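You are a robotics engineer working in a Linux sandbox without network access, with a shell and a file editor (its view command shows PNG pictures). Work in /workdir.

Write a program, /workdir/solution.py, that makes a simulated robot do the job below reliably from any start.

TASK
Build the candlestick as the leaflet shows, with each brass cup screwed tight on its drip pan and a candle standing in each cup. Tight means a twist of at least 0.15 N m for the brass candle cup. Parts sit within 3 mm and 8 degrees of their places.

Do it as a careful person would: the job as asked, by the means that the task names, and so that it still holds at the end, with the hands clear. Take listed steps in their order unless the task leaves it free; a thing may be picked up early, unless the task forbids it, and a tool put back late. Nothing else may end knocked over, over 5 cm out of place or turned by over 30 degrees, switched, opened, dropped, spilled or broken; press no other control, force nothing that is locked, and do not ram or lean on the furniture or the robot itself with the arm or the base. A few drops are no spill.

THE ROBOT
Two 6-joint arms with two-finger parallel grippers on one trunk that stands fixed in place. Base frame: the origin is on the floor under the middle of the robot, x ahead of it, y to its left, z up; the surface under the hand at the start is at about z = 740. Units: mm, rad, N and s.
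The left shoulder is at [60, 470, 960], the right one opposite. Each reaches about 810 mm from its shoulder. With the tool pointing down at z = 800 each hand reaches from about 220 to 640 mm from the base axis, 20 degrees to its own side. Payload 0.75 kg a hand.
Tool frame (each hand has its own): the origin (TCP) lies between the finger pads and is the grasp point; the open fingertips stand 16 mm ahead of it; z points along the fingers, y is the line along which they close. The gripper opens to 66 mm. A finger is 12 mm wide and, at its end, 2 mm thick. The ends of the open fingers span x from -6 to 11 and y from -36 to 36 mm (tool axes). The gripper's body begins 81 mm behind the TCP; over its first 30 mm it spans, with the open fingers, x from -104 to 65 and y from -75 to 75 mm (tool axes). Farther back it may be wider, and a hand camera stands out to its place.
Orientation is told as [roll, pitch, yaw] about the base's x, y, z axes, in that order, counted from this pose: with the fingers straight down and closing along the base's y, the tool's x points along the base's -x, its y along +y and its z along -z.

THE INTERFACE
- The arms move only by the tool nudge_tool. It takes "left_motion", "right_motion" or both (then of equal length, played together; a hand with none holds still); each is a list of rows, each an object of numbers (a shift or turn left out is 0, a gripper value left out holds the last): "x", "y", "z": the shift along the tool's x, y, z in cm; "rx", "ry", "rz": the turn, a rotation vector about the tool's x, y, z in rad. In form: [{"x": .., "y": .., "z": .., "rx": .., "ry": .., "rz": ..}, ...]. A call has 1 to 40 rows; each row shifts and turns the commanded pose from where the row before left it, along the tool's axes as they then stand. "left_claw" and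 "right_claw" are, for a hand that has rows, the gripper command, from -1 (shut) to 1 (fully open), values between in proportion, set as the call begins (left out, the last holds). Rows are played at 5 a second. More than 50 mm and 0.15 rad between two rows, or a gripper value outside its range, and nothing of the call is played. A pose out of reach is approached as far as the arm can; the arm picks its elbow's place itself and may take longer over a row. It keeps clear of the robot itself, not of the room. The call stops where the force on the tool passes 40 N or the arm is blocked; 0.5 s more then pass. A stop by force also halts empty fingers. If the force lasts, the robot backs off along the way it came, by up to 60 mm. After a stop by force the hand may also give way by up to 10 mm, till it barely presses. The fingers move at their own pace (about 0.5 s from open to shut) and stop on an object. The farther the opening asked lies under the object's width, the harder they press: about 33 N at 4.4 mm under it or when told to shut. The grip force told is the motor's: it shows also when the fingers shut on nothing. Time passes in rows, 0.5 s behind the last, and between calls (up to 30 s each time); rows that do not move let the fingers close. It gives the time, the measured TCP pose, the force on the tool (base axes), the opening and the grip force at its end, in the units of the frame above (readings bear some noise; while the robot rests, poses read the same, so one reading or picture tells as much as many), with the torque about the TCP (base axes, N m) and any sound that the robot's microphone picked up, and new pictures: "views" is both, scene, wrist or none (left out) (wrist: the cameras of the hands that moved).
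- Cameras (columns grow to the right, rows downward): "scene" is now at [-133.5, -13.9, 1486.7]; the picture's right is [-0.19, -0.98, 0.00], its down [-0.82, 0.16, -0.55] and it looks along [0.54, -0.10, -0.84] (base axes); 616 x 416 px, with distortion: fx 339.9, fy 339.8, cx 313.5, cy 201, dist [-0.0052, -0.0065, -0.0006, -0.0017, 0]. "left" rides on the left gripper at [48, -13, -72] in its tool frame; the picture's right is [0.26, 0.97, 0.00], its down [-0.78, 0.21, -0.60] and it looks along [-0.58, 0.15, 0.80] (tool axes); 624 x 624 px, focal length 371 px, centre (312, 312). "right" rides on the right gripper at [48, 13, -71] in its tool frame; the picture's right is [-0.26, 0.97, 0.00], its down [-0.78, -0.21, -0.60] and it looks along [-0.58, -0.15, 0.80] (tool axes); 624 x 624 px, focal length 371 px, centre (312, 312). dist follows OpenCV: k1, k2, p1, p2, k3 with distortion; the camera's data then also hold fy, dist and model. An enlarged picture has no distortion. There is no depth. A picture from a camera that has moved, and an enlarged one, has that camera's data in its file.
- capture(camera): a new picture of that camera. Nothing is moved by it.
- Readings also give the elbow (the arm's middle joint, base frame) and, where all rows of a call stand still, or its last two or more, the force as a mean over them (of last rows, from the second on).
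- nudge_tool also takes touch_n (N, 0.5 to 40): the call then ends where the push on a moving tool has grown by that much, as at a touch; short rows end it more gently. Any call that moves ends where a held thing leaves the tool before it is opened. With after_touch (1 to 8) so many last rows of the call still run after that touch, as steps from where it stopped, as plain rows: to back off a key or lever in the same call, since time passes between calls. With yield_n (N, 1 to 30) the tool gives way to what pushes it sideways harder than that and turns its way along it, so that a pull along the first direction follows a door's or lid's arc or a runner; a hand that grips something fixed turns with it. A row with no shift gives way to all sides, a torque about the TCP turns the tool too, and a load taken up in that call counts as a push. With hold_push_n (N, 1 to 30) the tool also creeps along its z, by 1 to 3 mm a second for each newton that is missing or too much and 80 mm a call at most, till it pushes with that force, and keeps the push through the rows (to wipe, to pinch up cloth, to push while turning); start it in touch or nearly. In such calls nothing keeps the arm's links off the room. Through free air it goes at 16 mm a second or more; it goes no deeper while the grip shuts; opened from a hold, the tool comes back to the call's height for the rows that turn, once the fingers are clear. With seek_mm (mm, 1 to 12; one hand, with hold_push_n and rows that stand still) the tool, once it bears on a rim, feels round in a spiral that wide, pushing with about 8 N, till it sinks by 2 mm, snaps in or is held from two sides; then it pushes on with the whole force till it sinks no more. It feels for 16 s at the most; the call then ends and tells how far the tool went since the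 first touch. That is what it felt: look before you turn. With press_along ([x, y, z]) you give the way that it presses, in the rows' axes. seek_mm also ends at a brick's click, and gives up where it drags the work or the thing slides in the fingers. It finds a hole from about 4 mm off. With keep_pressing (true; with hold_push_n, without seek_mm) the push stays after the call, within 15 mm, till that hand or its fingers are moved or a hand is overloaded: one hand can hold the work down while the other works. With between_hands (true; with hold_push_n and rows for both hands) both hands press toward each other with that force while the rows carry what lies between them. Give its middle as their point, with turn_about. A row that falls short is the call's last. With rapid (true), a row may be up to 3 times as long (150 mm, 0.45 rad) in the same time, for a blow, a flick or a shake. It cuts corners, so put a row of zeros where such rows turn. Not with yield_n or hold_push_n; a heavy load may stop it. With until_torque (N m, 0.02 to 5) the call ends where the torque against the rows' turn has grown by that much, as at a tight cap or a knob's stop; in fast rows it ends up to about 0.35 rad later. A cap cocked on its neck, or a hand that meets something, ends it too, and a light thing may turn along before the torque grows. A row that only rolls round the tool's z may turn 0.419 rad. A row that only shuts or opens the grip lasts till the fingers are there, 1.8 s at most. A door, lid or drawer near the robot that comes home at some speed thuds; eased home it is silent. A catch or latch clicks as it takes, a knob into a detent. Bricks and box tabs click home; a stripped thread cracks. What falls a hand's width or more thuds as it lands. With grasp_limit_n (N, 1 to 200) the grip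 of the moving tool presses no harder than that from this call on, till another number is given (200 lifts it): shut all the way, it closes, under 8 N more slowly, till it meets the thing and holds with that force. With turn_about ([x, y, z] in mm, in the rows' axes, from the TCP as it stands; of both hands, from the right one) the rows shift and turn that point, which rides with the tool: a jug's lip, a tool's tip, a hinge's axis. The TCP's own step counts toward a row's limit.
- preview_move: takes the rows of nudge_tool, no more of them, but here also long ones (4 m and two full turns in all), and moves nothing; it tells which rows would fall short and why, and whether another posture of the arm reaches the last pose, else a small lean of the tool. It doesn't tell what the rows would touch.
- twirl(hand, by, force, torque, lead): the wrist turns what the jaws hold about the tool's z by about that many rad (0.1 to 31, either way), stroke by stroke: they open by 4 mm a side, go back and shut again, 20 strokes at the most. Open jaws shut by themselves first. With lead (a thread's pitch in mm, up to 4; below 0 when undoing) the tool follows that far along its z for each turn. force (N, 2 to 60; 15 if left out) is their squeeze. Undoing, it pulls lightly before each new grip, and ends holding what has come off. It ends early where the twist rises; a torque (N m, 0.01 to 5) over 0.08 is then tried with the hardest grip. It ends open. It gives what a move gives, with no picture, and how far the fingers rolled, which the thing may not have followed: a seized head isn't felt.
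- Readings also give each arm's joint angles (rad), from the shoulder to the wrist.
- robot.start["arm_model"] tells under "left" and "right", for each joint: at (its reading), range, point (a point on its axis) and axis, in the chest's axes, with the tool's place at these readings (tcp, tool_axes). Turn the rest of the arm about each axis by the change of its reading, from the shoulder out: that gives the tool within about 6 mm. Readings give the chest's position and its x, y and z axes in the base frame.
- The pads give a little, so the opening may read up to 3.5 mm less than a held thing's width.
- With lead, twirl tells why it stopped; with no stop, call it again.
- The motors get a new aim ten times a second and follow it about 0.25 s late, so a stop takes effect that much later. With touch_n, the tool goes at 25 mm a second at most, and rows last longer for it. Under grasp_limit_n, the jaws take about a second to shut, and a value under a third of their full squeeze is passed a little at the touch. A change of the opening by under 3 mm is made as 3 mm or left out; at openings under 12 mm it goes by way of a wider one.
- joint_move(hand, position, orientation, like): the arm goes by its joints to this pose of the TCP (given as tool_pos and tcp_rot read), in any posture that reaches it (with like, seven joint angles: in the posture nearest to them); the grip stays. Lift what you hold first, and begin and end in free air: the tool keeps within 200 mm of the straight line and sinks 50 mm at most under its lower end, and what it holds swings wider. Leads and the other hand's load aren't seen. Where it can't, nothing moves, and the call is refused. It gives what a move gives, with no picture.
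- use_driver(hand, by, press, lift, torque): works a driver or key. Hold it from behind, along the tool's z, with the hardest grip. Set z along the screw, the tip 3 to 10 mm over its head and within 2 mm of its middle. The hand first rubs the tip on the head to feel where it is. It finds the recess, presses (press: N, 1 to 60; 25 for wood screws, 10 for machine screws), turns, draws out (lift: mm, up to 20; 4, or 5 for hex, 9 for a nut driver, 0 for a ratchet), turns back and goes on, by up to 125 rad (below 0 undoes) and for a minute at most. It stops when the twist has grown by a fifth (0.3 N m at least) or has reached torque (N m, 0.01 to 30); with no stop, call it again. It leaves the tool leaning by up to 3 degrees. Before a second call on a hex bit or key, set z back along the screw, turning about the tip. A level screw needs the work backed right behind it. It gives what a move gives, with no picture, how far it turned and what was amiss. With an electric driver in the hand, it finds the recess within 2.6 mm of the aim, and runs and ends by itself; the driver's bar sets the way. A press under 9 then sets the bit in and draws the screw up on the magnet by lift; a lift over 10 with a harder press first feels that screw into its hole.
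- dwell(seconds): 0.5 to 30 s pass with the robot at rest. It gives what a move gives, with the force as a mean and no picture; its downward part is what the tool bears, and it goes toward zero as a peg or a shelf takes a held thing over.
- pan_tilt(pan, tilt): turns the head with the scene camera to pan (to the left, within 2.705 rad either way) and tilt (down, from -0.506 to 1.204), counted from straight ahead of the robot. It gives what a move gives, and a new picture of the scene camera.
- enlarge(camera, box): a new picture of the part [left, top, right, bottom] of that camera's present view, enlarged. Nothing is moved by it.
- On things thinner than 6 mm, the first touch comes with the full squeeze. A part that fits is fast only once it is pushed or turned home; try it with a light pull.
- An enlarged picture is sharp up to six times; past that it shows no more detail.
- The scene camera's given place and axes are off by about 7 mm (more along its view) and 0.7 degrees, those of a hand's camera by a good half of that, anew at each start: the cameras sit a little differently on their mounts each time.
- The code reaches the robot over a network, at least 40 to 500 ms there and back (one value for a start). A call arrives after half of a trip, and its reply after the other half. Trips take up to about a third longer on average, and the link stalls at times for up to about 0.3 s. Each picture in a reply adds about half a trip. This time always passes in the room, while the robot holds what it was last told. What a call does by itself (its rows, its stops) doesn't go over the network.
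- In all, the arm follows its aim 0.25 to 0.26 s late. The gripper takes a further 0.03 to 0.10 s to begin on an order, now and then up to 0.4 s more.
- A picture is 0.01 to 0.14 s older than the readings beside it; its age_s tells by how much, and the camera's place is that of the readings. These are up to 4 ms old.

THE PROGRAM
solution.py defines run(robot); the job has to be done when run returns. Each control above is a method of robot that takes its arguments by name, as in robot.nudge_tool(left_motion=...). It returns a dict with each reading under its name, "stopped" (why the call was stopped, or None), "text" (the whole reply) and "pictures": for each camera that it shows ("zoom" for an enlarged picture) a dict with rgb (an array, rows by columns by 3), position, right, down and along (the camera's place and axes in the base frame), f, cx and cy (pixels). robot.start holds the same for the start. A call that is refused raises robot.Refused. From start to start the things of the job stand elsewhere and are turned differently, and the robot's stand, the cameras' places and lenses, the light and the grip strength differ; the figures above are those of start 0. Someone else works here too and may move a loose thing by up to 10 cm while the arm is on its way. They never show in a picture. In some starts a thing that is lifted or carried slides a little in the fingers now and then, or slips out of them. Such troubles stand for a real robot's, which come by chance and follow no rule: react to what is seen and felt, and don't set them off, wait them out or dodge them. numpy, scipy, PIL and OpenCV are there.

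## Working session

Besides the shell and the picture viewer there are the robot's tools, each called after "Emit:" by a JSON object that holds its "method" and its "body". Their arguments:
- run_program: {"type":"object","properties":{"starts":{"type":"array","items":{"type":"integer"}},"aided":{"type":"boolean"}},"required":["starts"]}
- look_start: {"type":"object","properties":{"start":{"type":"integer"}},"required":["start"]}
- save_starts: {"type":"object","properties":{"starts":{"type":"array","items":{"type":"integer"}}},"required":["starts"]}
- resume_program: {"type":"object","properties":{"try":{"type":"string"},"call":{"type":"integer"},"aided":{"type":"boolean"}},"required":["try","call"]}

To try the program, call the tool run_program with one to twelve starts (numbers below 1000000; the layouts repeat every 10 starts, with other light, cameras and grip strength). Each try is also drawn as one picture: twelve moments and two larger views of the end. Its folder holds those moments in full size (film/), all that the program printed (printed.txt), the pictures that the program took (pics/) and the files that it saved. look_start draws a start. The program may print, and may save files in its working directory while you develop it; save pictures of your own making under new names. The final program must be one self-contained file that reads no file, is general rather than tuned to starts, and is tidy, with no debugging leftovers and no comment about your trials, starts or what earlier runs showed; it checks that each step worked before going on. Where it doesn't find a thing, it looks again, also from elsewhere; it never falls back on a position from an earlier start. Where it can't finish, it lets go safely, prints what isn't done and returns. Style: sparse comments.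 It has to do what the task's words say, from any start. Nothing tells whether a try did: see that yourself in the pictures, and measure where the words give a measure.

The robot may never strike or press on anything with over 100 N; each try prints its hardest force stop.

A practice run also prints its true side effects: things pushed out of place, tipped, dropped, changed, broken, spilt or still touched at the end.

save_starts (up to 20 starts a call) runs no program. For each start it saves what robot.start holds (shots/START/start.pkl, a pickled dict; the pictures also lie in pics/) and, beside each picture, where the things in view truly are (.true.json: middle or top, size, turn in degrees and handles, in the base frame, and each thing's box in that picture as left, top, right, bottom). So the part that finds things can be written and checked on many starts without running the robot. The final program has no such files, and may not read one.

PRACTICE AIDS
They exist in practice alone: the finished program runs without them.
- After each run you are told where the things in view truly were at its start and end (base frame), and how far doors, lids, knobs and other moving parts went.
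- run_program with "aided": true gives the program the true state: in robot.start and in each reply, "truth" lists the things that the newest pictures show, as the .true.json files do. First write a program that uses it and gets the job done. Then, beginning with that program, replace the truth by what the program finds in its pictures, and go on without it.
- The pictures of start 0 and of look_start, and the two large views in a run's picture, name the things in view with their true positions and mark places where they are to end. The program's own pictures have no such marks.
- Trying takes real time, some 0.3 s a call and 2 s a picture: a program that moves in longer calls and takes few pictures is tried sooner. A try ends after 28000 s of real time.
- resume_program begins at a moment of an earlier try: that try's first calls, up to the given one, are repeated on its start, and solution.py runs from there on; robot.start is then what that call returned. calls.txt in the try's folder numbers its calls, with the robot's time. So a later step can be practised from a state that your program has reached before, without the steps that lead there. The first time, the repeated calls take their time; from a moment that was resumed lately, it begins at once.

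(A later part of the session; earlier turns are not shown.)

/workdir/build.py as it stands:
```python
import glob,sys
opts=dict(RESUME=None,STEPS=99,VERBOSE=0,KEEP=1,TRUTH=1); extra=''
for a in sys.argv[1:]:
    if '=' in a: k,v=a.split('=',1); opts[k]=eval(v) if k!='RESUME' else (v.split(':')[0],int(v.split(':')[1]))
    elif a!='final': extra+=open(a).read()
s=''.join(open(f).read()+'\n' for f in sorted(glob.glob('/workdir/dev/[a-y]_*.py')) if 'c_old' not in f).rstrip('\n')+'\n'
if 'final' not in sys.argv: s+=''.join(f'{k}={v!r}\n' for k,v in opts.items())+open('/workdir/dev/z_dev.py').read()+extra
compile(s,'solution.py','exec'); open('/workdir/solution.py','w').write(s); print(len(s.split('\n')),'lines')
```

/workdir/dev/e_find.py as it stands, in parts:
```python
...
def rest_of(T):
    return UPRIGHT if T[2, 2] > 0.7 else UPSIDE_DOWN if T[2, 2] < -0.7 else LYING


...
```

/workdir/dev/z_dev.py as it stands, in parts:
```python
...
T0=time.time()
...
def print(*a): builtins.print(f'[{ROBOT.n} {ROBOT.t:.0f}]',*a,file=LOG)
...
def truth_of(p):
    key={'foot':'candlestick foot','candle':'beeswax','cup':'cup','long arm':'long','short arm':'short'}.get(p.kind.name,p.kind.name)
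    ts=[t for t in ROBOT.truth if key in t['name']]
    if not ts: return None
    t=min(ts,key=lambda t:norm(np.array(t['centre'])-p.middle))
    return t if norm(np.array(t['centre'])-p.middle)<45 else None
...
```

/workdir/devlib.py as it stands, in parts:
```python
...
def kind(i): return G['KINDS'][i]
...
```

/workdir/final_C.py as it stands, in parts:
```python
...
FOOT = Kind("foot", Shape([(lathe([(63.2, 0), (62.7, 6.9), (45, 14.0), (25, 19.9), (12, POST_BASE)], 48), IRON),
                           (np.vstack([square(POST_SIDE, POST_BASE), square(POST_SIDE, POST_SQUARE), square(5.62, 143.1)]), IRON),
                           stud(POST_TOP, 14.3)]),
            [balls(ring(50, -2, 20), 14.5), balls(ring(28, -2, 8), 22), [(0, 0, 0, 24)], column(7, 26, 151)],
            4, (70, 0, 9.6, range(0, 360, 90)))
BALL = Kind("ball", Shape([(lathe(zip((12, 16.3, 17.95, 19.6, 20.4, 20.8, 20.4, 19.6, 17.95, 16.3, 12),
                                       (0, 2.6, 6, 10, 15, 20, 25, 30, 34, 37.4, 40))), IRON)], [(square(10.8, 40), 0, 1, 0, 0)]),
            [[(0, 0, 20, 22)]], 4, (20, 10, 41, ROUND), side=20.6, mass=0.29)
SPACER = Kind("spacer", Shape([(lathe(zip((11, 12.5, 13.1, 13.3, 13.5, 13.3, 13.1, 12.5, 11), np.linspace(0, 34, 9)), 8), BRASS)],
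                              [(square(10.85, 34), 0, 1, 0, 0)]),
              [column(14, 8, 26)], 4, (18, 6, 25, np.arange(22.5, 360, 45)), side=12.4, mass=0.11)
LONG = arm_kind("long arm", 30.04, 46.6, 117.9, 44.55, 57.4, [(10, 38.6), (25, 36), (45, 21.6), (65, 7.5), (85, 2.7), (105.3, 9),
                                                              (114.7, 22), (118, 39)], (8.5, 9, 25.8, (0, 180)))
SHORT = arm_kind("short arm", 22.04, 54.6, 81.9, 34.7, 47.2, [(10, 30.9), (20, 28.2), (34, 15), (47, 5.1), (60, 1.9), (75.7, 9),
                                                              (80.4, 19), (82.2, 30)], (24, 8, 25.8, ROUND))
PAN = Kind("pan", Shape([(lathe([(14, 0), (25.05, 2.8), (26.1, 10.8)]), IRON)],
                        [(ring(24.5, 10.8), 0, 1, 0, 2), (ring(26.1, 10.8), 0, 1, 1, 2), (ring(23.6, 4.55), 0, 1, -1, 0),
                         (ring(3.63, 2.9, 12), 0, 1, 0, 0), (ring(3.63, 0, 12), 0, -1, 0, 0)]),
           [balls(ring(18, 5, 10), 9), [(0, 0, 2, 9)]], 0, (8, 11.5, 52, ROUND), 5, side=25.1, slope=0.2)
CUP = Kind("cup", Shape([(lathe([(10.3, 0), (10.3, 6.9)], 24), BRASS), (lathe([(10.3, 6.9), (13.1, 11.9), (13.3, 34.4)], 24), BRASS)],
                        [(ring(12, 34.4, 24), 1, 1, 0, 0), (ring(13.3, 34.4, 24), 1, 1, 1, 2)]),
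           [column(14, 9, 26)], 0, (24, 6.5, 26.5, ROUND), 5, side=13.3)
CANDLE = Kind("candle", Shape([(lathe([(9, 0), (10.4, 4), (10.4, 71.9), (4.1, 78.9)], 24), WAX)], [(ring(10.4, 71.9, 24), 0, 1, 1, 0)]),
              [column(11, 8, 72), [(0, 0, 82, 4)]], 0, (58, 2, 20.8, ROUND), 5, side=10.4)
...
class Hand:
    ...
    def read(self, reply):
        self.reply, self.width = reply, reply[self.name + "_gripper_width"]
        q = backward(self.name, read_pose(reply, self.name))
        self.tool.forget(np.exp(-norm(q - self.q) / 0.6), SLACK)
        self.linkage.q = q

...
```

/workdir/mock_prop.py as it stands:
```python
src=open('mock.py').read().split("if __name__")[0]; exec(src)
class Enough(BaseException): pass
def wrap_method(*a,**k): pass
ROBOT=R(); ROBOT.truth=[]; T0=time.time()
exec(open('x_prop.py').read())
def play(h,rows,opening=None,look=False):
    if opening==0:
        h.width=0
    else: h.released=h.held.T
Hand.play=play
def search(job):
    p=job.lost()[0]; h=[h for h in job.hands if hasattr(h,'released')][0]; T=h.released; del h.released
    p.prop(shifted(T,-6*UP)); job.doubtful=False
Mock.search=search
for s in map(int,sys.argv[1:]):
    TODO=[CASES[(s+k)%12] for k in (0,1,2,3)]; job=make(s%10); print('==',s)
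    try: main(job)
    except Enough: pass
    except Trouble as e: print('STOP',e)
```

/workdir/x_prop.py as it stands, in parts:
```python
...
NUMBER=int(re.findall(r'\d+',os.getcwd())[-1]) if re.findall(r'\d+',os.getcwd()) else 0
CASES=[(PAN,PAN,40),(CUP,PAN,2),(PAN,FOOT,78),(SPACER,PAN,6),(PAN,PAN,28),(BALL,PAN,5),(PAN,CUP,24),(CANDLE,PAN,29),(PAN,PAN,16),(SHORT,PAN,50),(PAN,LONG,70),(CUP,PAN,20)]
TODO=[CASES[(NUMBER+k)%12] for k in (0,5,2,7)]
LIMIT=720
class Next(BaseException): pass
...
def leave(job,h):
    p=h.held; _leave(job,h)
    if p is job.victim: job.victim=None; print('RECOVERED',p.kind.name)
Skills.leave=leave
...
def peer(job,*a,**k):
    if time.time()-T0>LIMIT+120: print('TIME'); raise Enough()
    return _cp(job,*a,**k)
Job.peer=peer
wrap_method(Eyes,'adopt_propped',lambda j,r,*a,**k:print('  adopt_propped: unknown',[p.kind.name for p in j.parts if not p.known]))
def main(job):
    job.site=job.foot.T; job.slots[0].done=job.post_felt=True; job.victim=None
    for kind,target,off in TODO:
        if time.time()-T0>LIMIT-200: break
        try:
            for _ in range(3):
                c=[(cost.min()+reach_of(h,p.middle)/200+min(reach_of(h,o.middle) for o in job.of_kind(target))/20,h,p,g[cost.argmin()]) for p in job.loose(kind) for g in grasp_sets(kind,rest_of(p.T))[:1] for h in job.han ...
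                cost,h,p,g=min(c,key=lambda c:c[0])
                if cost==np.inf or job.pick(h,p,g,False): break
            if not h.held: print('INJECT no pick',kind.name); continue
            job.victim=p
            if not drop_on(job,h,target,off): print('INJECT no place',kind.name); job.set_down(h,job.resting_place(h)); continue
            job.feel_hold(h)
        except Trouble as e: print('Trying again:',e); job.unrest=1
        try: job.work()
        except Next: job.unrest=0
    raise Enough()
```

```bash
cd /workdir; python3 - <<'EOF'
s=open('x_prop.py').read()
s=s.replace("LIMIT=720","LIMIT=560").replace("if time.time()-T0>LIMIT+120:","if time.time()-T0>LIMIT:").replace("LIMIT-200","LIMIT-170")
s=s.replace("wrap_method(Eyes,'adopt_propped',lambda j,r,*a,**k:print('  adopt_propped: unknown',[p.kind.name for p in j.parts if not p.known]))\n",
"""def timeup(*a,**k):
    if time.time()-T0>LIMIT+30: print('TIME'); raise Enough()
wrap_method(Skills,'pick',None,timeup)
""")
s=s.replace("print('RECOVERED',p.kind.name)","print('RECOVERED',p.kind.name,p.middle,rest_of(p.T),(lambda t:t and (t['centre'],t['tilt']))(truth_of(p)))")
s=s.replace("CASES=[(PAN,PAN,40),(CUP,PAN,2),(PAN,FOOT,78),(SPACER,PAN,6),(PAN,PAN,28),(BALL,PAN,5),(PAN,CUP,24),(CANDLE,PAN,29),(PAN,PAN,16),(SHORT,PAN,50),(PAN,LONG,70),(CUP,PAN,20)]",
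"CASES=[(PAN,PAN,40),(CUP,PAN,8),(PAN,LONG,70),(SPACER,PAN,12),(PAN,PAN,30),(BALL,PAN,5),(PAN,PAN,36),(CUP,PAN,24),(PAN,PAN,16),(SHORT,PAN,50),(PAN,FOOT,78),(PAN,PAN,22)]")
open('x_prop.py','w').write(s)
EOF
python3 build.py STEPS=200 VERBOSE=0 KEEP=1 TRUTH=1 x_prop.py; sed -i 's/p.prop(shifted(T,-6\*UP))/p.prop(shifted(T,-6*UP),1,.01)/; s/^ROBOT=R()/truth_of=lambda p:None\nROBOT=R()/' mock_prop.py; timeout 60 python3 mock_prop.py 0 2>&1 | cut -c1-120 | tail -8
```

```text
2940 lines
RECOVERED cup [433.  -52.  757.2] 0 None
INJECT pan on long arm 70 [310.19  24.05 773.4 ] [292.11 -45.93 768.48]
INJECTED []
Trying again: the pan slipped out of the fingers
PROPPED [('pan', array([310.19,  24.05, 767.4 ]), array([-0.,  0., 10.]))]
RECOVERED pan [289.  272.  745.4] 0 None
INJECT no place spacer
RECOVERED spacer [ 619.31 -166.08  757.  ] 0 None
```

Emit:
{"method": "run_program", "body": {"starts": [413,414,415,416,417,418,419,420,421,422,423,424], "aided": true}}

```text
start 413: the program ran to its end; ended at 188 s after 89 calls; force stops 0; side effects: none; picture: runs/042_start413/film.png
truly, at the start (base frame, mm): candlestick foot middle [556.0, -15.0, 819.0], turned -78.0 degrees; iron ball middle [733.0, -261.0, 760.0], turned -75.0 degrees; long candle arm middle [374.0, -46.0, 769.0], turned -120.0 degrees; brass spacer middle [706.0, -192.0, 757.0], turned -45.0 degrees; short candle arm middle [671.0, 298.0, 767.0], turned -63.0 degrees; drip pan middle [439.0, 322.0, 745.0], turned 0.0 degrees; beeswax candle middle [515.0, -213.0, 779.0], turned 179.0 degrees; drip pan middle [563.0, 179.0, 745.0], turned -101.0 degrees; beeswax candle middle [395.0, -310.0, 779.0], turned -133.0 degrees; drip pan middle [366.0, 149.0, 745.0], turned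 158.0 degrees; beeswax candle middle [696.0, -86.0, 779.0], turned -50.0 degrees; drip pan middle [471.0, 135.0, 745.0], turned -168.0 degrees; beeswax candle middle [480.0, -372.0, 779.0], turned -12.0 degrees; drip pan middle [552.0, 310.0, 745.0], turned -112.0 degrees; beeswax candle middle [567.0, -325.0, 779.0], turned -45.0 degrees; brass candle cup middle [454.0, -264.0, 753.0], turned -176.0 degrees
truly, at the end (base frame, mm): candlestick foot middle [556.0, -15.0, 819.0], turned -78.0 degrees; iron ball middle [697.0, -327.0, 760.0], turned -75.0 degrees; long candle arm middle [374.0, -46.0, 769.0], turned -120.0 degrees; brass spacer middle [706.0, -192.0, 757.0], turned -45.0 degrees; short candle arm middle [671.0, 298.0, 767.0], turned -63.0 degrees; drip pan middle [439.0, 322.0, 745.0], turned 0.0 degrees; beeswax candle middle [515.0, -213.0, 779.0], turned 179.0 degrees; drip pan middle [563.0, 179.0, 745.0], turned -101.0 degrees; beeswax candle middle [395.0, -310.0, 779.0], turned -133.0 degrees; drip pan middle [337.0, 89.0, 745.0], turned 159.0 degrees; beeswax candle middle [696.0, -86.0, 779.0], turned -50.0 degrees; drip pan middle [471.0, 135.0, 745.0], turned -168.0 degrees; beeswax candle middle [480.0, -372.0, 779.0], turned -12.0 degrees; drip pan middle [552.0, 310.0, 745.0], turned -112.0 degrees; beeswax candle middle [567.0, -325.0, 779.0], turned -45.0 degrees; brass candle cup middle [454.0, -264.0, 753.0], turned -176.0 degrees
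calls 89 cpu 27 undone 19

start 414: the program ran to its end; ended at 321 s after 192 calls; force stops 0; side effects: none; picture: runs/042_start414/film.png
truly, at the start (base frame, mm): candlestick foot middle [487.0, -15.0, 819.0], turned -88.0 degrees; iron ball middle [376.0, -31.0, 760.0], turned 141.0 degrees; long candle arm middle [307.0, -26.0, 769.0], turned -88.0 degrees; brass spacer middle [467.0, -115.0, 757.0], turned 50.0 degrees; short candle arm middle [628.0, 161.0, 767.0], turned 72.0 degrees; drip pan middle [608.0, 334.0, 745.0], turned 48.0 degrees; beeswax candle middle [501.0, 83.0, 779.0], turned -56.0 degrees; drip pan middle [537.0, 190.0, 745.0], turned -22.0 degrees; beeswax candle middle [714.0, -303.0, 779.0], turned 37.0 degrees; drip pan middle [512.0, 287.0, 745.0], turned -112.0 degrees; beeswax candle middle [600.0, -63.0, 779.0], turned 20.0 degrees; drip pan middle [289.0, 168.0, 745.0], turned -140.0 degrees; beeswax candle middle [390.0, -296.0, 779.0], turned 152.0 degrees; drip pan middle [381.0, 299.0, 745.0], turned -38.0 degrees; beeswax candle middle [287.0, -277.0, 779.0], turned -40.0 degrees; brass candle cup middle [373.0, 117.0, 753.0], turned -45.0 degrees
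truly, at the end (base frame, mm): candlestick foot middle [487.0, -15.0, 819.0], turned -88.0 degrees; iron ball middle [376.0, -31.0, 760.0], turned 141.0 degrees; long candle arm middle [307.0, -26.0, 769.0], turned -88.0 degrees; brass spacer middle [467.0, -115.0, 757.0], turned 50.0 degrees; short candle arm middle [628.0, 161.0, 767.0], turned 72.0 degrees; drip pan middle [608.0, 334.0, 745.0], turned 48.0 degrees; beeswax candle middle [501.0, 83.0, 779.0], turned -56.0 degrees; drip pan middle [537.0, 190.0, 745.0], turned -22.0 degrees; beeswax candle middle [714.0, -303.0, 779.0], turned 37.0 degrees; drip pan middle [512.0, 287.0, 745.0], turned -112.0 degrees; beeswax candle middle [600.0, -63.0, 779.0], turned 20.0 degrees; drip pan middle [499.0, 285.0, 756.0], turned 171.0 degrees; beeswax candle middle [390.0, -296.0, 779.0], turned 152.0 degrees; drip pan middle [397.0, 244.0, 745.0], turned -114.0 degrees; beeswax candle middle [287.0, -277.0, 779.0], turned -40.0 degrees; brass candle cup middle [373.0, 117.0, 753.0], turned -45.0 degrees
calls 192 cpu 53 undone 19

start 415: the program ran to its end; ended at 282 s after 145 calls; force stops 0; side effects: none; picture: runs/042_start415/film.png
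truly, at the start (base frame, mm): candlestick foot middle [571.0, 80.0, 819.0], turned -103.0 degrees; iron ball middle [510.0, -205.0, 760.0], turned 97.0 degrees; long candle arm middle [305.0, 47.0, 769.0], turned 93.0 degrees; brass spacer middle [691.0, -144.0, 757.0], turned 103.0 degrees; short candle arm middle [611.0, 401.0, 767.0], turned 105.0 degrees; drip pan middle [508.0, 395.0, 745.0], turned 28.0 degrees; beeswax candle middle [453.0, 0.0, 779.0], turned 68.0 degrees; drip pan middle [305.0, 239.0, 745.0], turned 167.0 degrees; beeswax candle middle [367.0, 78.0, 779.0], turned -141.0 degrees; drip pan middle [613.0, 221.0, 745.0], turned -58.0 degrees; beeswax candle middle [469.0, -58.0, 779.0], turned -73.0 degrees; drip pan middle [513.0, 261.0, 745.0], turned 162.0 degrees; beeswax candle middle [535.0, -27.0, 779.0], turned 71.0 degrees; drip pan middle [395.0, 241.0, 745.0], turned 123.0 degrees; beeswax candle middle [429.0, -250.0, 779.0], turned 94.0 degrees; brass candle cup middle [305.0, -268.0, 753.0], turned 89.0 degrees
truly, at the end (base frame, mm): candlestick foot middle [571.0, 80.0, 819.0], turned -103.0 degrees; iron ball middle [510.0, -205.0, 760.0], turned 97.0 degrees; long candle arm middle [305.0, 47.0, 769.0], turned 93.0 degrees; brass spacer middle [691.0, -144.0, 757.0], turned 103.0 degrees; short candle arm middle [434.0, 166.0, 767.0], turned 0.0 degrees; drip pan middle [508.0, 395.0, 745.0], turned 28.0 degrees; beeswax candle middle [453.0, 0.0, 779.0], turned 68.0 degrees; drip pan middle [307.0, 328.0, 745.0], turned -155.0 degrees; beeswax candle middle [367.0, 78.0, 779.0], turned -141.0 degrees; beeswax candle middle [469.0, -58.0, 779.0], turned -73.0 degrees; drip pan middle [513.0, 261.0, 745.0], turned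 162.0 degrees; beeswax candle middle [535.0, -27.0, 779.0], turned 71.0 degrees; drip pan middle [395.0, 241.0, 745.0], turned 123.0 degrees; beeswax candle middle [429.0, -250.0, 779.0], turned 94.0 degrees; brass candle cup middle [305.0, -268.0, 753.0], turned 89.0 degrees; brass candle cup middle [369.0, -258.0, 753.0], turned -168.0 degrees
calls 145 cpu 58 undone 19

start 416: the program ran to its end; ended at 413 s after 244 calls; force stops 0; side effects: none; picture: runs/042_start416/film.png
truly, at the start (base frame, mm): candlestick foot middle [513.0, 58.0, 819.0], turned -8.0 degrees; iron ball middle [389.0, -83.0, 760.0], turned -83.0 degrees; long candle arm middle [344.0, 153.0, 769.0], turned -89.0 degrees; brass spacer middle [284.0, -216.0, 757.0], turned -99.0 degrees; short candle arm middle [569.0, 195.0, 767.0], turned -161.0 degrees; drip pan middle [556.0, 456.0, 745.0], turned -173.0 degrees; beeswax candle middle [421.0, 253.0, 779.0], turned -108.0 degrees; drip pan middle [557.0, 330.0, 745.0], turned 64.0 degrees; beeswax candle middle [517.0, -75.0, 779.0], turned -142.0 degrees; drip pan middle [292.0, 337.0, 745.0], turned -94.0 degrees; beeswax candle middle [653.0, -142.0, 779.0], turned -84.0 degrees; drip pan middle [650.0, 330.0, 745.0], turned -106.0 degrees; beeswax candle middle [713.0, -191.0, 779.0], turned 12.0 degrees; drip pan middle [458.0, 333.0, 745.0], turned -131.0 degrees; beeswax candle middle [293.0, -166.0, 779.0], turned -11.0 degrees; brass candle cup middle [398.0, 102.0, 753.0], turned 169.0 degrees
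truly, at the end (base frame, mm): candlestick foot middle [513.0, 58.0, 819.0], turned -8.0 degrees; iron ball middle [513.0, 58.0, 782.0], turned -97.0 degrees; long candle arm middle [513.0, 57.0, 800.0], turned -8.0 degrees; brass spacer middle [513.0, 58.0, 835.0], turned 172.0 degrees; short candle arm middle [513.0, 58.0, 857.0], turned -99.0 degrees; drip pan middle [556.0, 456.0, 745.0], turned -173.0 degrees; beeswax candle middle [421.0, 253.0, 779.0], turned -108.0 degrees; drip pan middle [557.0, 330.0, 745.0], turned 64.0 degrees; beeswax candle middle [517.0, -75.0, 779.0], turned -142.0 degrees; drip pan middle [312.0, 379.0, 745.0], turned 178.0 degrees; beeswax candle middle [653.0, -142.0, 779.0], turned -84.0 degrees; drip pan middle [650.0, 330.0, 745.0], turned -106.0 degrees; beeswax candle middle [713.0, -191.0, 779.0], turned 12.0 degrees; drip pan middle [458.0, 333.0, 745.0], turned -131.0 degrees; beeswax candle middle [293.0, -166.0, 779.0], turned -11.0 degrees; brass candle cup middle [398.0, 102.0, 753.0], turned 169.0 degrees
calls 244 cpu 37 undone 15

start 417: the program ran to its end; ended at 274 s after 106 calls; force stops 0; side effects: none; picture: runs/042_start417/film.png
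truly, at the start (base frame, mm): candlestick foot middle [549.0, 200.0, 819.0], turned 4.0 degrees; iron ball middle [513.0, -133.0, 760.0], turned 132.0 degrees; long candle arm middle [309.0, 80.0, 769.0], turned -90.0 degrees; brass spacer middle [444.0, -131.0, 757.0], turned 49.0 degrees; short candle arm middle [762.0, 381.0, 767.0], turned -32.0 degrees; drip pan middle [258.0, 475.0, 745.0], turned -65.0 degrees; beeswax candle middle [504.0, 54.0, 779.0], turned -68.0 degrees; drip pan middle [382.0, 340.0, 745.0], turned 176.0 degrees; beeswax candle middle [462.0, -190.0, 779.0], turned 175.0 degrees; drip pan middle [427.0, 243.0, 745.0], turned 69.0 degrees; beeswax candle middle [423.0, -31.0, 779.0], turned -16.0 degrees; drip pan middle [409.0, 148.0, 745.0], turned -166.0 degrees; beeswax candle middle [629.0, 65.0, 779.0], turned -11.0 degrees; drip pan middle [575.0, 318.0, 745.0], turned -112.0 degrees; beeswax candle middle [573.0, 83.0, 779.0], turned -117.0 degrees; brass candle cup middle [469.0, -21.0, 753.0], turned 0.0 degrees
truly, at the end (base frame, mm): candlestick foot middle [549.0, 200.0, 819.0], turned 4.0 degrees; iron ball middle [513.0, -133.0, 760.0], turned 132.0 degrees; long candle arm middle [309.0, 80.0, 769.0], turned -90.0 degrees; brass spacer middle [444.0, -131.0, 757.0], turned 49.0 degrees; short candle arm middle [505.0, 360.0, 753.0], turned -113.0 degrees; drip pan middle [258.0, 475.0, 745.0], turned -65.0 degrees; beeswax candle middle [504.0, 54.0, 779.0], turned -68.0 degrees; drip pan middle [382.0, 340.0, 745.0], turned 176.0 degrees; beeswax candle middle [462.0, -190.0, 779.0], turned 175.0 degrees; drip pan middle [427.0, 243.0, 745.0], turned 69.0 degrees; beeswax candle middle [423.0, -31.0, 779.0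], turned -16.0 degrees; drip pan middle [409.0, 148.0, 745.0], turned -166.0 degrees; beeswax candle middle [629.0, 65.0, 779.0], turned -11.0 degrees; drip pan middle [625.0, 362.0, 745.0], turned 158.0 degrees; beeswax candle middle [573.0, 83.0, 779.0], turned -117.0 degrees; brass candle cup middle [469.0, -21.0, 753.0], turned 0.0 degrees
calls 106 cpu 98 undone 19

start 418: the program ran to its end; ended at 270 s after 134 calls; force stops 0; side effects: none; picture: runs/042_start418/film.png
truly, at the start (base frame, mm): candlestick foot middle [487.0, -88.0, 819.0], turned -91.0 degrees; iron ball middle [664.0, -411.0, 760.0], turned 66.0 degrees; long candle arm middle [297.0, -78.0, 769.0], turned -88.0 degrees; brass spacer middle [317.0, -453.0, 757.0], turned 73.0 degrees; short candle arm middle [600.0, 87.0, 767.0], turned 68.0 degrees; drip pan middle [406.0, 156.0, 745.0], turned 59.0 degrees; beeswax candle middle [294.0, -341.0, 779.0], turned -58.0 degrees; drip pan middle [305.0, 163.0, 745.0], turned 26.0 degrees; beeswax candle middle [617.0, -88.0, 779.0], turned 167.0 degrees; drip pan middle [413.0, 242.0, 745.0], turned -92.0 degrees; beeswax candle middle [404.0, -249.0, 779.0], turned -34.0 degrees; drip pan middle [410.0, 29.0, 745.0], turned -18.0 degrees; beeswax candle middle [440.0, -205.0, 779.0], turned -86.0 degrees; drip pan middle [489.0, 173.0, 745.0], turned 76.0 degrees; beeswax candle middle [443.0, -321.0, 779.0], turned -99.0 degrees; brass candle cup middle [363.0, -136.0, 753.0], turned 75.0 degrees
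truly, at the end (base frame, mm): candlestick foot middle [509.0, -67.0, 819.0], turned -90.0 degrees; iron ball middle [664.0, -411.0, 760.0], turned 66.0 degrees; long candle arm middle [297.0, -78.0, 769.0], turned -88.0 degrees; brass spacer middle [329.0, -431.0, 757.0], turned -135.0 degrees; short candle arm middle [600.0, 87.0, 767.0], turned 68.0 degrees; drip pan middle [406.0, 156.0, 745.0], turned 59.0 degrees; beeswax candle middle [294.0, -341.0, 779.0], turned -58.0 degrees; drip pan middle [305.0, 163.0, 745.0], turned 26.0 degrees; beeswax candle middle [617.0, -88.0, 779.0], turned 167.0 degrees; drip pan middle [413.0, 242.0, 745.0], turned -92.0 degrees; beeswax candle middle [404.0, -249.0, 779.0], turned -34.0 degrees; drip pan middle [435.0, -430.0, 745.0], turned 87.0 degrees; beeswax candle middle [440.0, -205.0, 779.0], turned -86.0 degrees; drip pan middle [489.0, 173.0, 745.0], turned 76.0 degrees; beeswax candle middle [443.0, -321.0, 779.0], turned -99.0 degrees; brass candle cup middle [363.0, -136.0, 753.0], turned 75.0 degrees
calls 134 cpu 37 undone 19

start 419: the program ran to its end; ended at 241 s after 120 calls; force stops 0; side effects: none; picture: runs/042_start419/film.png
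truly, at the start (base frame, mm): candlestick foot middle [481.0, -106.0, 819.0], turned -93.0 degrees; iron ball middle [606.0, -159.0, 760.0], turned 160.0 degrees; long candle arm middle [269.0, -146.0, 769.0], turned -90.0 degrees; brass spacer middle [469.0, -278.0, 757.0], turned 170.0 degrees; short candle arm middle [690.0, 244.0, 767.0], turned -106.0 degrees; drip pan middle [413.0, 43.0, 745.0], turned 8.0 degrees; beeswax candle middle [631.0, 25.0, 779.0], turned -37.0 degrees; drip pan middle [308.0, 240.0, 745.0], turned 17.0 degrees; beeswax candle middle [283.0, -451.0, 779.0], turned -32.0 degrees; drip pan middle [536.0, 11.0, 745.0], turned -94.0 degrees; beeswax candle middle [672.0, -472.0, 779.0], turned -22.0 degrees; drip pan middle [471.0, 190.0, 745.0], turned 69.0 degrees; beeswax candle middle [655.0, -343.0, 779.0], turned 175.0 degrees; drip pan middle [570.0, 164.0, 745.0], turned 13.0 degrees; beeswax candle middle [516.0, -359.0, 779.0], turned 78.0 degrees; brass candle cup middle [348.0, -104.0, 753.0], turned -71.0 degrees
truly, at the end (base frame, mm): candlestick foot middle [481.0, -106.0, 819.0], turned -93.0 degrees; iron ball middle [606.0, -159.0, 760.0], turned 160.0 degrees; long candle arm middle [269.0, -146.0, 769.0], turned -90.0 degrees; brass spacer middle [469.0, -278.0, 757.0], turned 170.0 degrees; short candle arm middle [690.0, 244.0, 767.0], turned -106.0 degrees; drip pan middle [413.0, 43.0, 745.0], turned 8.0 degrees; beeswax candle middle [631.0, 25.0, 779.0], turned -37.0 degrees; drip pan middle [325.0, 144.0, 745.0], turned -151.0 degrees; beeswax candle middle [283.0, -451.0, 779.0], turned -32.0 degrees; drip pan middle [536.0, 11.0, 745.0], turned -94.0 degrees; beeswax candle middle [672.0, -472.0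, 779.0], turned -22.0 degrees; drip pan middle [471.0, 190.0, 745.0], turned 69.0 degrees; beeswax candle middle [655.0, -343.0, 779.0], turned 175.0 degrees; drip pan middle [570.0, 164.0, 745.0], turned 13.0 degrees; beeswax candle middle [516.0, -359.0, 779.0], turned 78.0 degrees; brass candle cup middle [348.0, -104.0, 753.0], turned -71.0 degrees
calls 120 cpu 35 undone 19

start 420: the program ran to its end; ended at 254 s after 138 calls; force stops 0; side effects: none; picture: runs/042_start420/film.png
truly, at the start (base frame, mm): candlestick foot middle [556.0, -28.0, 819.0], turned -9.0 degrees; iron ball middle [675.0, -402.0, 760.0], turned 21.0 degrees; long candle arm middle [310.0, -45.0, 769.0], turned -90.0 degrees; brass spacer middle [622.0, -162.0, 757.0], turned -176.0 degrees; short candle arm middle [377.0, 124.0, 767.0], turned 175.0 degrees; drip pan middle [345.0, 299.0, 745.0], turned 69.0 degrees; beeswax candle middle [377.0, -75.0, 779.0], turned -37.0 degrees; drip pan middle [626.0, 253.0, 745.0], turned -19.0 degrees; beeswax candle middle [344.0, -313.0, 779.0], turned 104.0 degrees; drip pan middle [529.0, 264.0, 745.0], turned 25.0 degrees; beeswax candle middle [526.0, -342.0, 779.0], turned -162.0 degrees; drip pan middle [387.0, 200.0, 745.0], turned 64.0 degrees; beeswax candle middle [481.0, -221.0, 779.0], turned -45.0 degrees; drip pan middle [534.0, 181.0, 745.0], turned -3.0 degrees; beeswax candle middle [517.0, -134.0, 779.0], turned -18.0 degrees; brass candle cup middle [404.0, 29.0, 753.0], turned -19.0 degrees
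truly, at the end (base frame, mm): candlestick foot middle [556.0, -28.0, 819.0], turned -9.0 degrees; iron ball middle [685.0, -398.0, 760.0], turned 21.0 degrees; long candle arm middle [310.0, -45.0, 769.0], turned -90.0 degrees; brass spacer middle [622.0, -162.0, 757.0], turned -176.0 degrees; short candle arm middle [377.0, 124.0, 767.0], turned 175.0 degrees; drip pan middle [308.0, 269.0, 745.0], turned 42.0 degrees; beeswax candle middle [377.0, -75.0, 779.0], turned -37.0 degrees; drip pan middle [626.0, 253.0, 745.0], turned -19.0 degrees; beeswax candle middle [344.0, -313.0, 779.0], turned 104.0 degrees; drip pan middle [529.0, 264.0, 745.0], turned 25.0 degrees; beeswax candle middle [526.0, -342.0, 779.0], turned -162.0 degrees; drip pan middle [387.0, 200.0, 745.0], turned 64.0 degrees; beeswax candle middle [481.0, -221.0, 779.0], turned -45.0 degrees; drip pan middle [534.0, 181.0, 745.0], turned -3.0 degrees; beeswax candle middle [517.0, -134.0, 779.0], turned -18.0 degrees; brass candle cup middle [404.0, 29.0, 753.0], turned -19.0 degrees
calls 138 cpu 32 undone 19

start 421: the program ran to its end; ended at 269 s after 126 calls; force stops 0; side effects: none; picture: runs/042_start421/film.png
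truly, at the start (base frame, mm): candlestick foot middle [536.0, 152.0, 819.0], turned -73.0 degrees; iron ball middle [517.0, -20.0, 760.0], turned -104.0 degrees; long candle arm middle [378.0, 114.0, 769.0], turned 67.0 degrees; brass spacer middle [383.0, -95.0, 757.0], turned -159.0 degrees; short candle arm middle [726.0, 365.0, 767.0], turned 28.0 degrees; drip pan middle [351.0, 441.0, 745.0], turned -80.0 degrees; beeswax candle middle [529.0, -264.0, 779.0], turned -38.0 degrees; drip pan middle [316.0, 334.0, 745.0], turned -96.0 degrees; beeswax candle middle [319.0, -43.0, 779.0], turned -9.0 degrees; drip pan middle [471.0, 309.0, 745.0], turned 38.0 degrees; beeswax candle middle [431.0, -118.0, 779.0], turned 130.0 degrees; drip pan middle [556.0, 310.0, 745.0], turned -179.0 degrees; beeswax candle middle [480.0, -201.0, 779.0], turned 49.0 degrees; drip pan middle [663.0, 510.0, 745.0], turned -159.0 degrees; beeswax candle middle [468.0, -243.0, 779.0], turned 13.0 degrees; brass candle cup middle [286.0, -161.0, 753.0], turned 62.0 degrees
truly, at the end (base frame, mm): candlestick foot middle [536.0, 152.0, 819.0], turned -73.0 degrees; iron ball middle [517.0, -20.0, 760.0], turned -104.0 degrees; long candle arm middle [378.0, 114.0, 769.0], turned 67.0 degrees; brass spacer middle [560.0, 421.0, 757.0], turned -90.0 degrees; short candle arm middle [726.0, 365.0, 767.0], turned 28.0 degrees; drip pan middle [351.0, 441.0, 745.0], turned -80.0 degrees; beeswax candle middle [529.0, -264.0, 779.0], turned -38.0 degrees; drip pan middle [311.0, 291.0, 745.0], turned -83.0 degrees; beeswax candle middle [319.0, -43.0, 779.0], turned -9.0 degrees; drip pan middle [471.0, 309.0, 745.0], turned 38.0 degrees; beeswax candle middle [431.0, -118.0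, 779.0], turned 130.0 degrees; drip pan middle [556.0, 310.0, 745.0], turned -179.0 degrees; beeswax candle middle [480.0, -201.0, 779.0], turned 49.0 degrees; drip pan middle [663.0, 510.0, 745.0], turned -159.0 degrees; beeswax candle middle [468.0, -243.0, 779.0], turned 13.0 degrees; brass candle cup middle [326.0, -193.0, 754.0], turned 88.0 degrees
calls 126 cpu 34 undone 19

start 422: the program ran to its end; ended at 238 s after 111 calls; force stops 0; side effects: none; picture: runs/042_start422/film.png
truly, at the start (base frame, mm): candlestick foot middle [489.0, 87.0, 819.0], turned -93.0 degrees; iron ball middle [459.0, -17.0, 760.0], turned 1.0 degrees; long candle arm middle [328.0, -79.0, 769.0], turned -103.0 degrees; brass spacer middle [529.0, -233.0, 757.0], turned 167.0 degrees; short candle arm middle [690.0, 440.0, 767.0], turned 49.0 degrees; drip pan middle [339.0, 240.0, 745.0], turned 174.0 degrees; beeswax candle middle [644.0, -240.0, 779.0], turned 122.0 degrees; drip pan middle [413.0, 327.0, 745.0], turned -3.0 degrees; beeswax candle middle [597.0, 74.0, 779.0], turned 114.0 degrees; drip pan middle [325.0, 326.0, 745.0], turned 4.0 degrees; beeswax candle middle [601.0, 23.0, 779.0], turned -144.0 degrees; drip pan middle [375.0, 128.0, 745.0], turned -178.0 degrees; beeswax candle middle [509.0, -70.0, 779.0], turned -98.0 degrees; drip pan middle [555.0, 253.0, 745.0], turned -71.0 degrees; beeswax candle middle [484.0, -284.0, 779.0], turned -148.0 degrees; brass candle cup middle [522.0, -149.0, 753.0], turned -126.0 degrees
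truly, at the end (base frame, mm): candlestick foot middle [489.0, 87.0, 819.0], turned -93.0 degrees; iron ball middle [459.0, -17.0, 760.0], turned 1.0 degrees; long candle arm middle [328.0, -79.0, 769.0], turned -103.0 degrees; brass spacer middle [529.0, -233.0, 757.0], turned 167.0 degrees; short candle arm middle [690.0, 440.0, 767.0], turned 49.0 degrees; drip pan middle [339.0, 240.0, 745.0], turned 174.0 degrees; beeswax candle middle [644.0, -240.0, 779.0], turned 122.0 degrees; drip pan middle [413.0, 327.0, 745.0], turned -3.0 degrees; beeswax candle middle [597.0, 74.0, 779.0], turned 114.0 degrees; drip pan middle [325.0, 326.0, 745.0], turned 4.0 degrees; beeswax candle middle [601.0, 23.0, 779.0], turned -144.0 degrees; drip pan middle [307.0, 125.0, 745.0], turned -66.0 degrees; beeswax candle middle [509.0, -70.0, 779.0], turned -98.0 degrees; beeswax candle middle [484.0, -284.0, 779.0], turned -148.0 degrees; brass candle cup middle [522.0, -149.0, 753.0], turned -126.0 degrees; brass candle cup middle [449.0, -237.0, 753.0], turned 75.0 degrees
calls 111 cpu 28 undone 19

start 423: the program ran to its end; ended at 336 s after 137 calls; force stops 0; side effects: none; picture: runs/042_start423/film.png
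truly, at the start (base frame, mm): candlestick foot middle [556.0, -15.0, 819.0], turned -78.0 degrees; iron ball middle [733.0, -261.0, 760.0], turned -75.0 degrees; long candle arm middle [374.0, -46.0, 769.0], turned -120.0 degrees; brass spacer middle [706.0, -192.0, 757.0], turned -45.0 degrees; short candle arm middle [671.0, 298.0, 767.0], turned -63.0 degrees; drip pan middle [438.0, 322.0, 745.0], turned 0.0 degrees; beeswax candle middle [515.0, -213.0, 779.0], turned 179.0 degrees; drip pan middle [563.0, 179.0, 745.0], turned -101.0 degrees; beeswax candle middle [395.0, -310.0, 779.0], turned -133.0 degrees; drip pan middle [366.0, 149.0, 745.0], turned 158.0 degrees; beeswax candle middle [696.0, -86.0, 779.0], turned -50.0 degrees; drip pan middle [471.0, 135.0, 745.0], turned -168.0 degrees; beeswax candle middle [480.0, -372.0, 779.0], turned -12.0 degrees; drip pan middle [552.0, 310.0, 745.0], turned -112.0 degrees; beeswax candle middle [567.0, -325.0, 779.0], turned -45.0 degrees; brass candle cup middle [454.0, -264.0, 753.0], turned -176.0 degrees
truly, at the end (base frame, mm): candlestick foot middle [556.0, -15.0, 819.0], turned -78.0 degrees; iron ball middle [733.0, -261.0, 760.0], turned -75.0 degrees; long candle arm middle [374.0, -46.0, 769.0], turned -120.0 degrees; brass spacer middle [370.0, 250.0, 757.0], turned -166.0 degrees; short candle arm middle [671.0, 298.0, 767.0], turned -63.0 degrees; drip pan middle [438.0, 322.0, 745.0], turned 0.0 degrees; beeswax candle middle [515.0, -213.0, 779.0], turned 179.0 degrees; drip pan middle [563.0, 179.0, 745.0], turned -101.0 degrees; beeswax candle middle [395.0, -310.0, 779.0], turned -133.0 degrees; drip pan middle [460.0, 146.0, 756.0], turned 166.0 degrees; beeswax candle middle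 [696.0, -86.0, 779.0], turned -50.0 degrees; drip pan middle [471.0, 135.0, 745.0], turned -168.0 degrees; beeswax candle middle [480.0, -372.0, 779.0], turned -12.0 degrees; drip pan middle [552.0, 310.0, 745.0], turned -112.0 degrees; beeswax candle middle [567.0, -325.0, 779.0], turned -45.0 degrees; brass candle cup middle [454.0, -264.0, 753.0], turned -176.0 degrees
calls 137 cpu 60 undone 19

start 424: the program ran to its end; ended at 212 s after 96 calls; force stops 0; side effects: none; picture: runs/042_start424/film.png
truly, at the start (base frame, mm): candlestick foot middle [487.0, -15.0, 819.0], turned -88.0 degrees; iron ball middle [376.0, -31.0, 760.0], turned 141.0 degrees; long candle arm middle [307.0, -26.0, 769.0], turned -88.0 degrees; brass spacer middle [467.0, -115.0, 757.0], turned 50.0 degrees; short candle arm middle [628.0, 161.0, 767.0], turned 72.0 degrees; drip pan middle [608.0, 335.0, 745.0], turned 48.0 degrees; beeswax candle middle [501.0, 83.0, 779.0], turned -56.0 degrees; drip pan middle [537.0, 190.0, 745.0], turned -22.0 degrees; beeswax candle middle [714.0, -303.0, 779.0], turned 37.0 degrees; drip pan middle [512.0, 287.0, 745.0], turned -112.0 degrees; beeswax candle middle [600.0, -63.0, 779.0], turned 21.0 degrees; drip pan middle [289.0, 168.0, 745.0], turned -140.0 degrees; beeswax candle middle [390.0, -296.0, 779.0], turned 152.0 degrees; drip pan middle [381.0, 300.0, 745.0], turned -38.0 degrees; beeswax candle middle [287.0, -277.0, 779.0], turned -40.0 degrees; brass candle cup middle [373.0, 117.0, 753.0], turned -45.0 degrees
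truly, at the end (base frame, mm): candlestick foot middle [487.0, -15.0, 819.0], turned -88.0 degrees; iron ball middle [376.0, -31.0, 760.0], turned 141.0 degrees; long candle arm middle [307.0, -26.0, 769.0], turned -88.0 degrees; brass spacer middle [467.0, -115.0, 757.0], turned 50.0 degrees; short candle arm middle [306.0, 288.0, 753.0], turned -68.0 degrees; drip pan middle [608.0, 335.0, 745.0], turned 48.0 degrees; beeswax candle middle [501.0, 83.0, 779.0], turned -56.0 degrees; drip pan middle [537.0, 190.0, 745.0], turned -22.0 degrees; beeswax candle middle [714.0, -303.0, 779.0], turned 37.0 degrees; drip pan middle [513.0, 287.0, 745.0], turned -112.0 degrees; beeswax candle middle [600.0, -63.0, 779.0], turned 21.0 degrees; drip pan middle [289.0, 168.0, 745.0], turned -140.0 degrees; beeswax candle middle [390.0, -296.0, 779.0], turned 152.0 degrees; drip pan middle [396.0, 235.0, 745.0], turned -125.0 degrees; beeswax candle middle [287.0, -277.0, 779.0], turned -40.0 degrees; brass candle cup middle [373.0, 117.0, 753.0], turned -45.0 degrees
calls 96 cpu 53 undone 19
```

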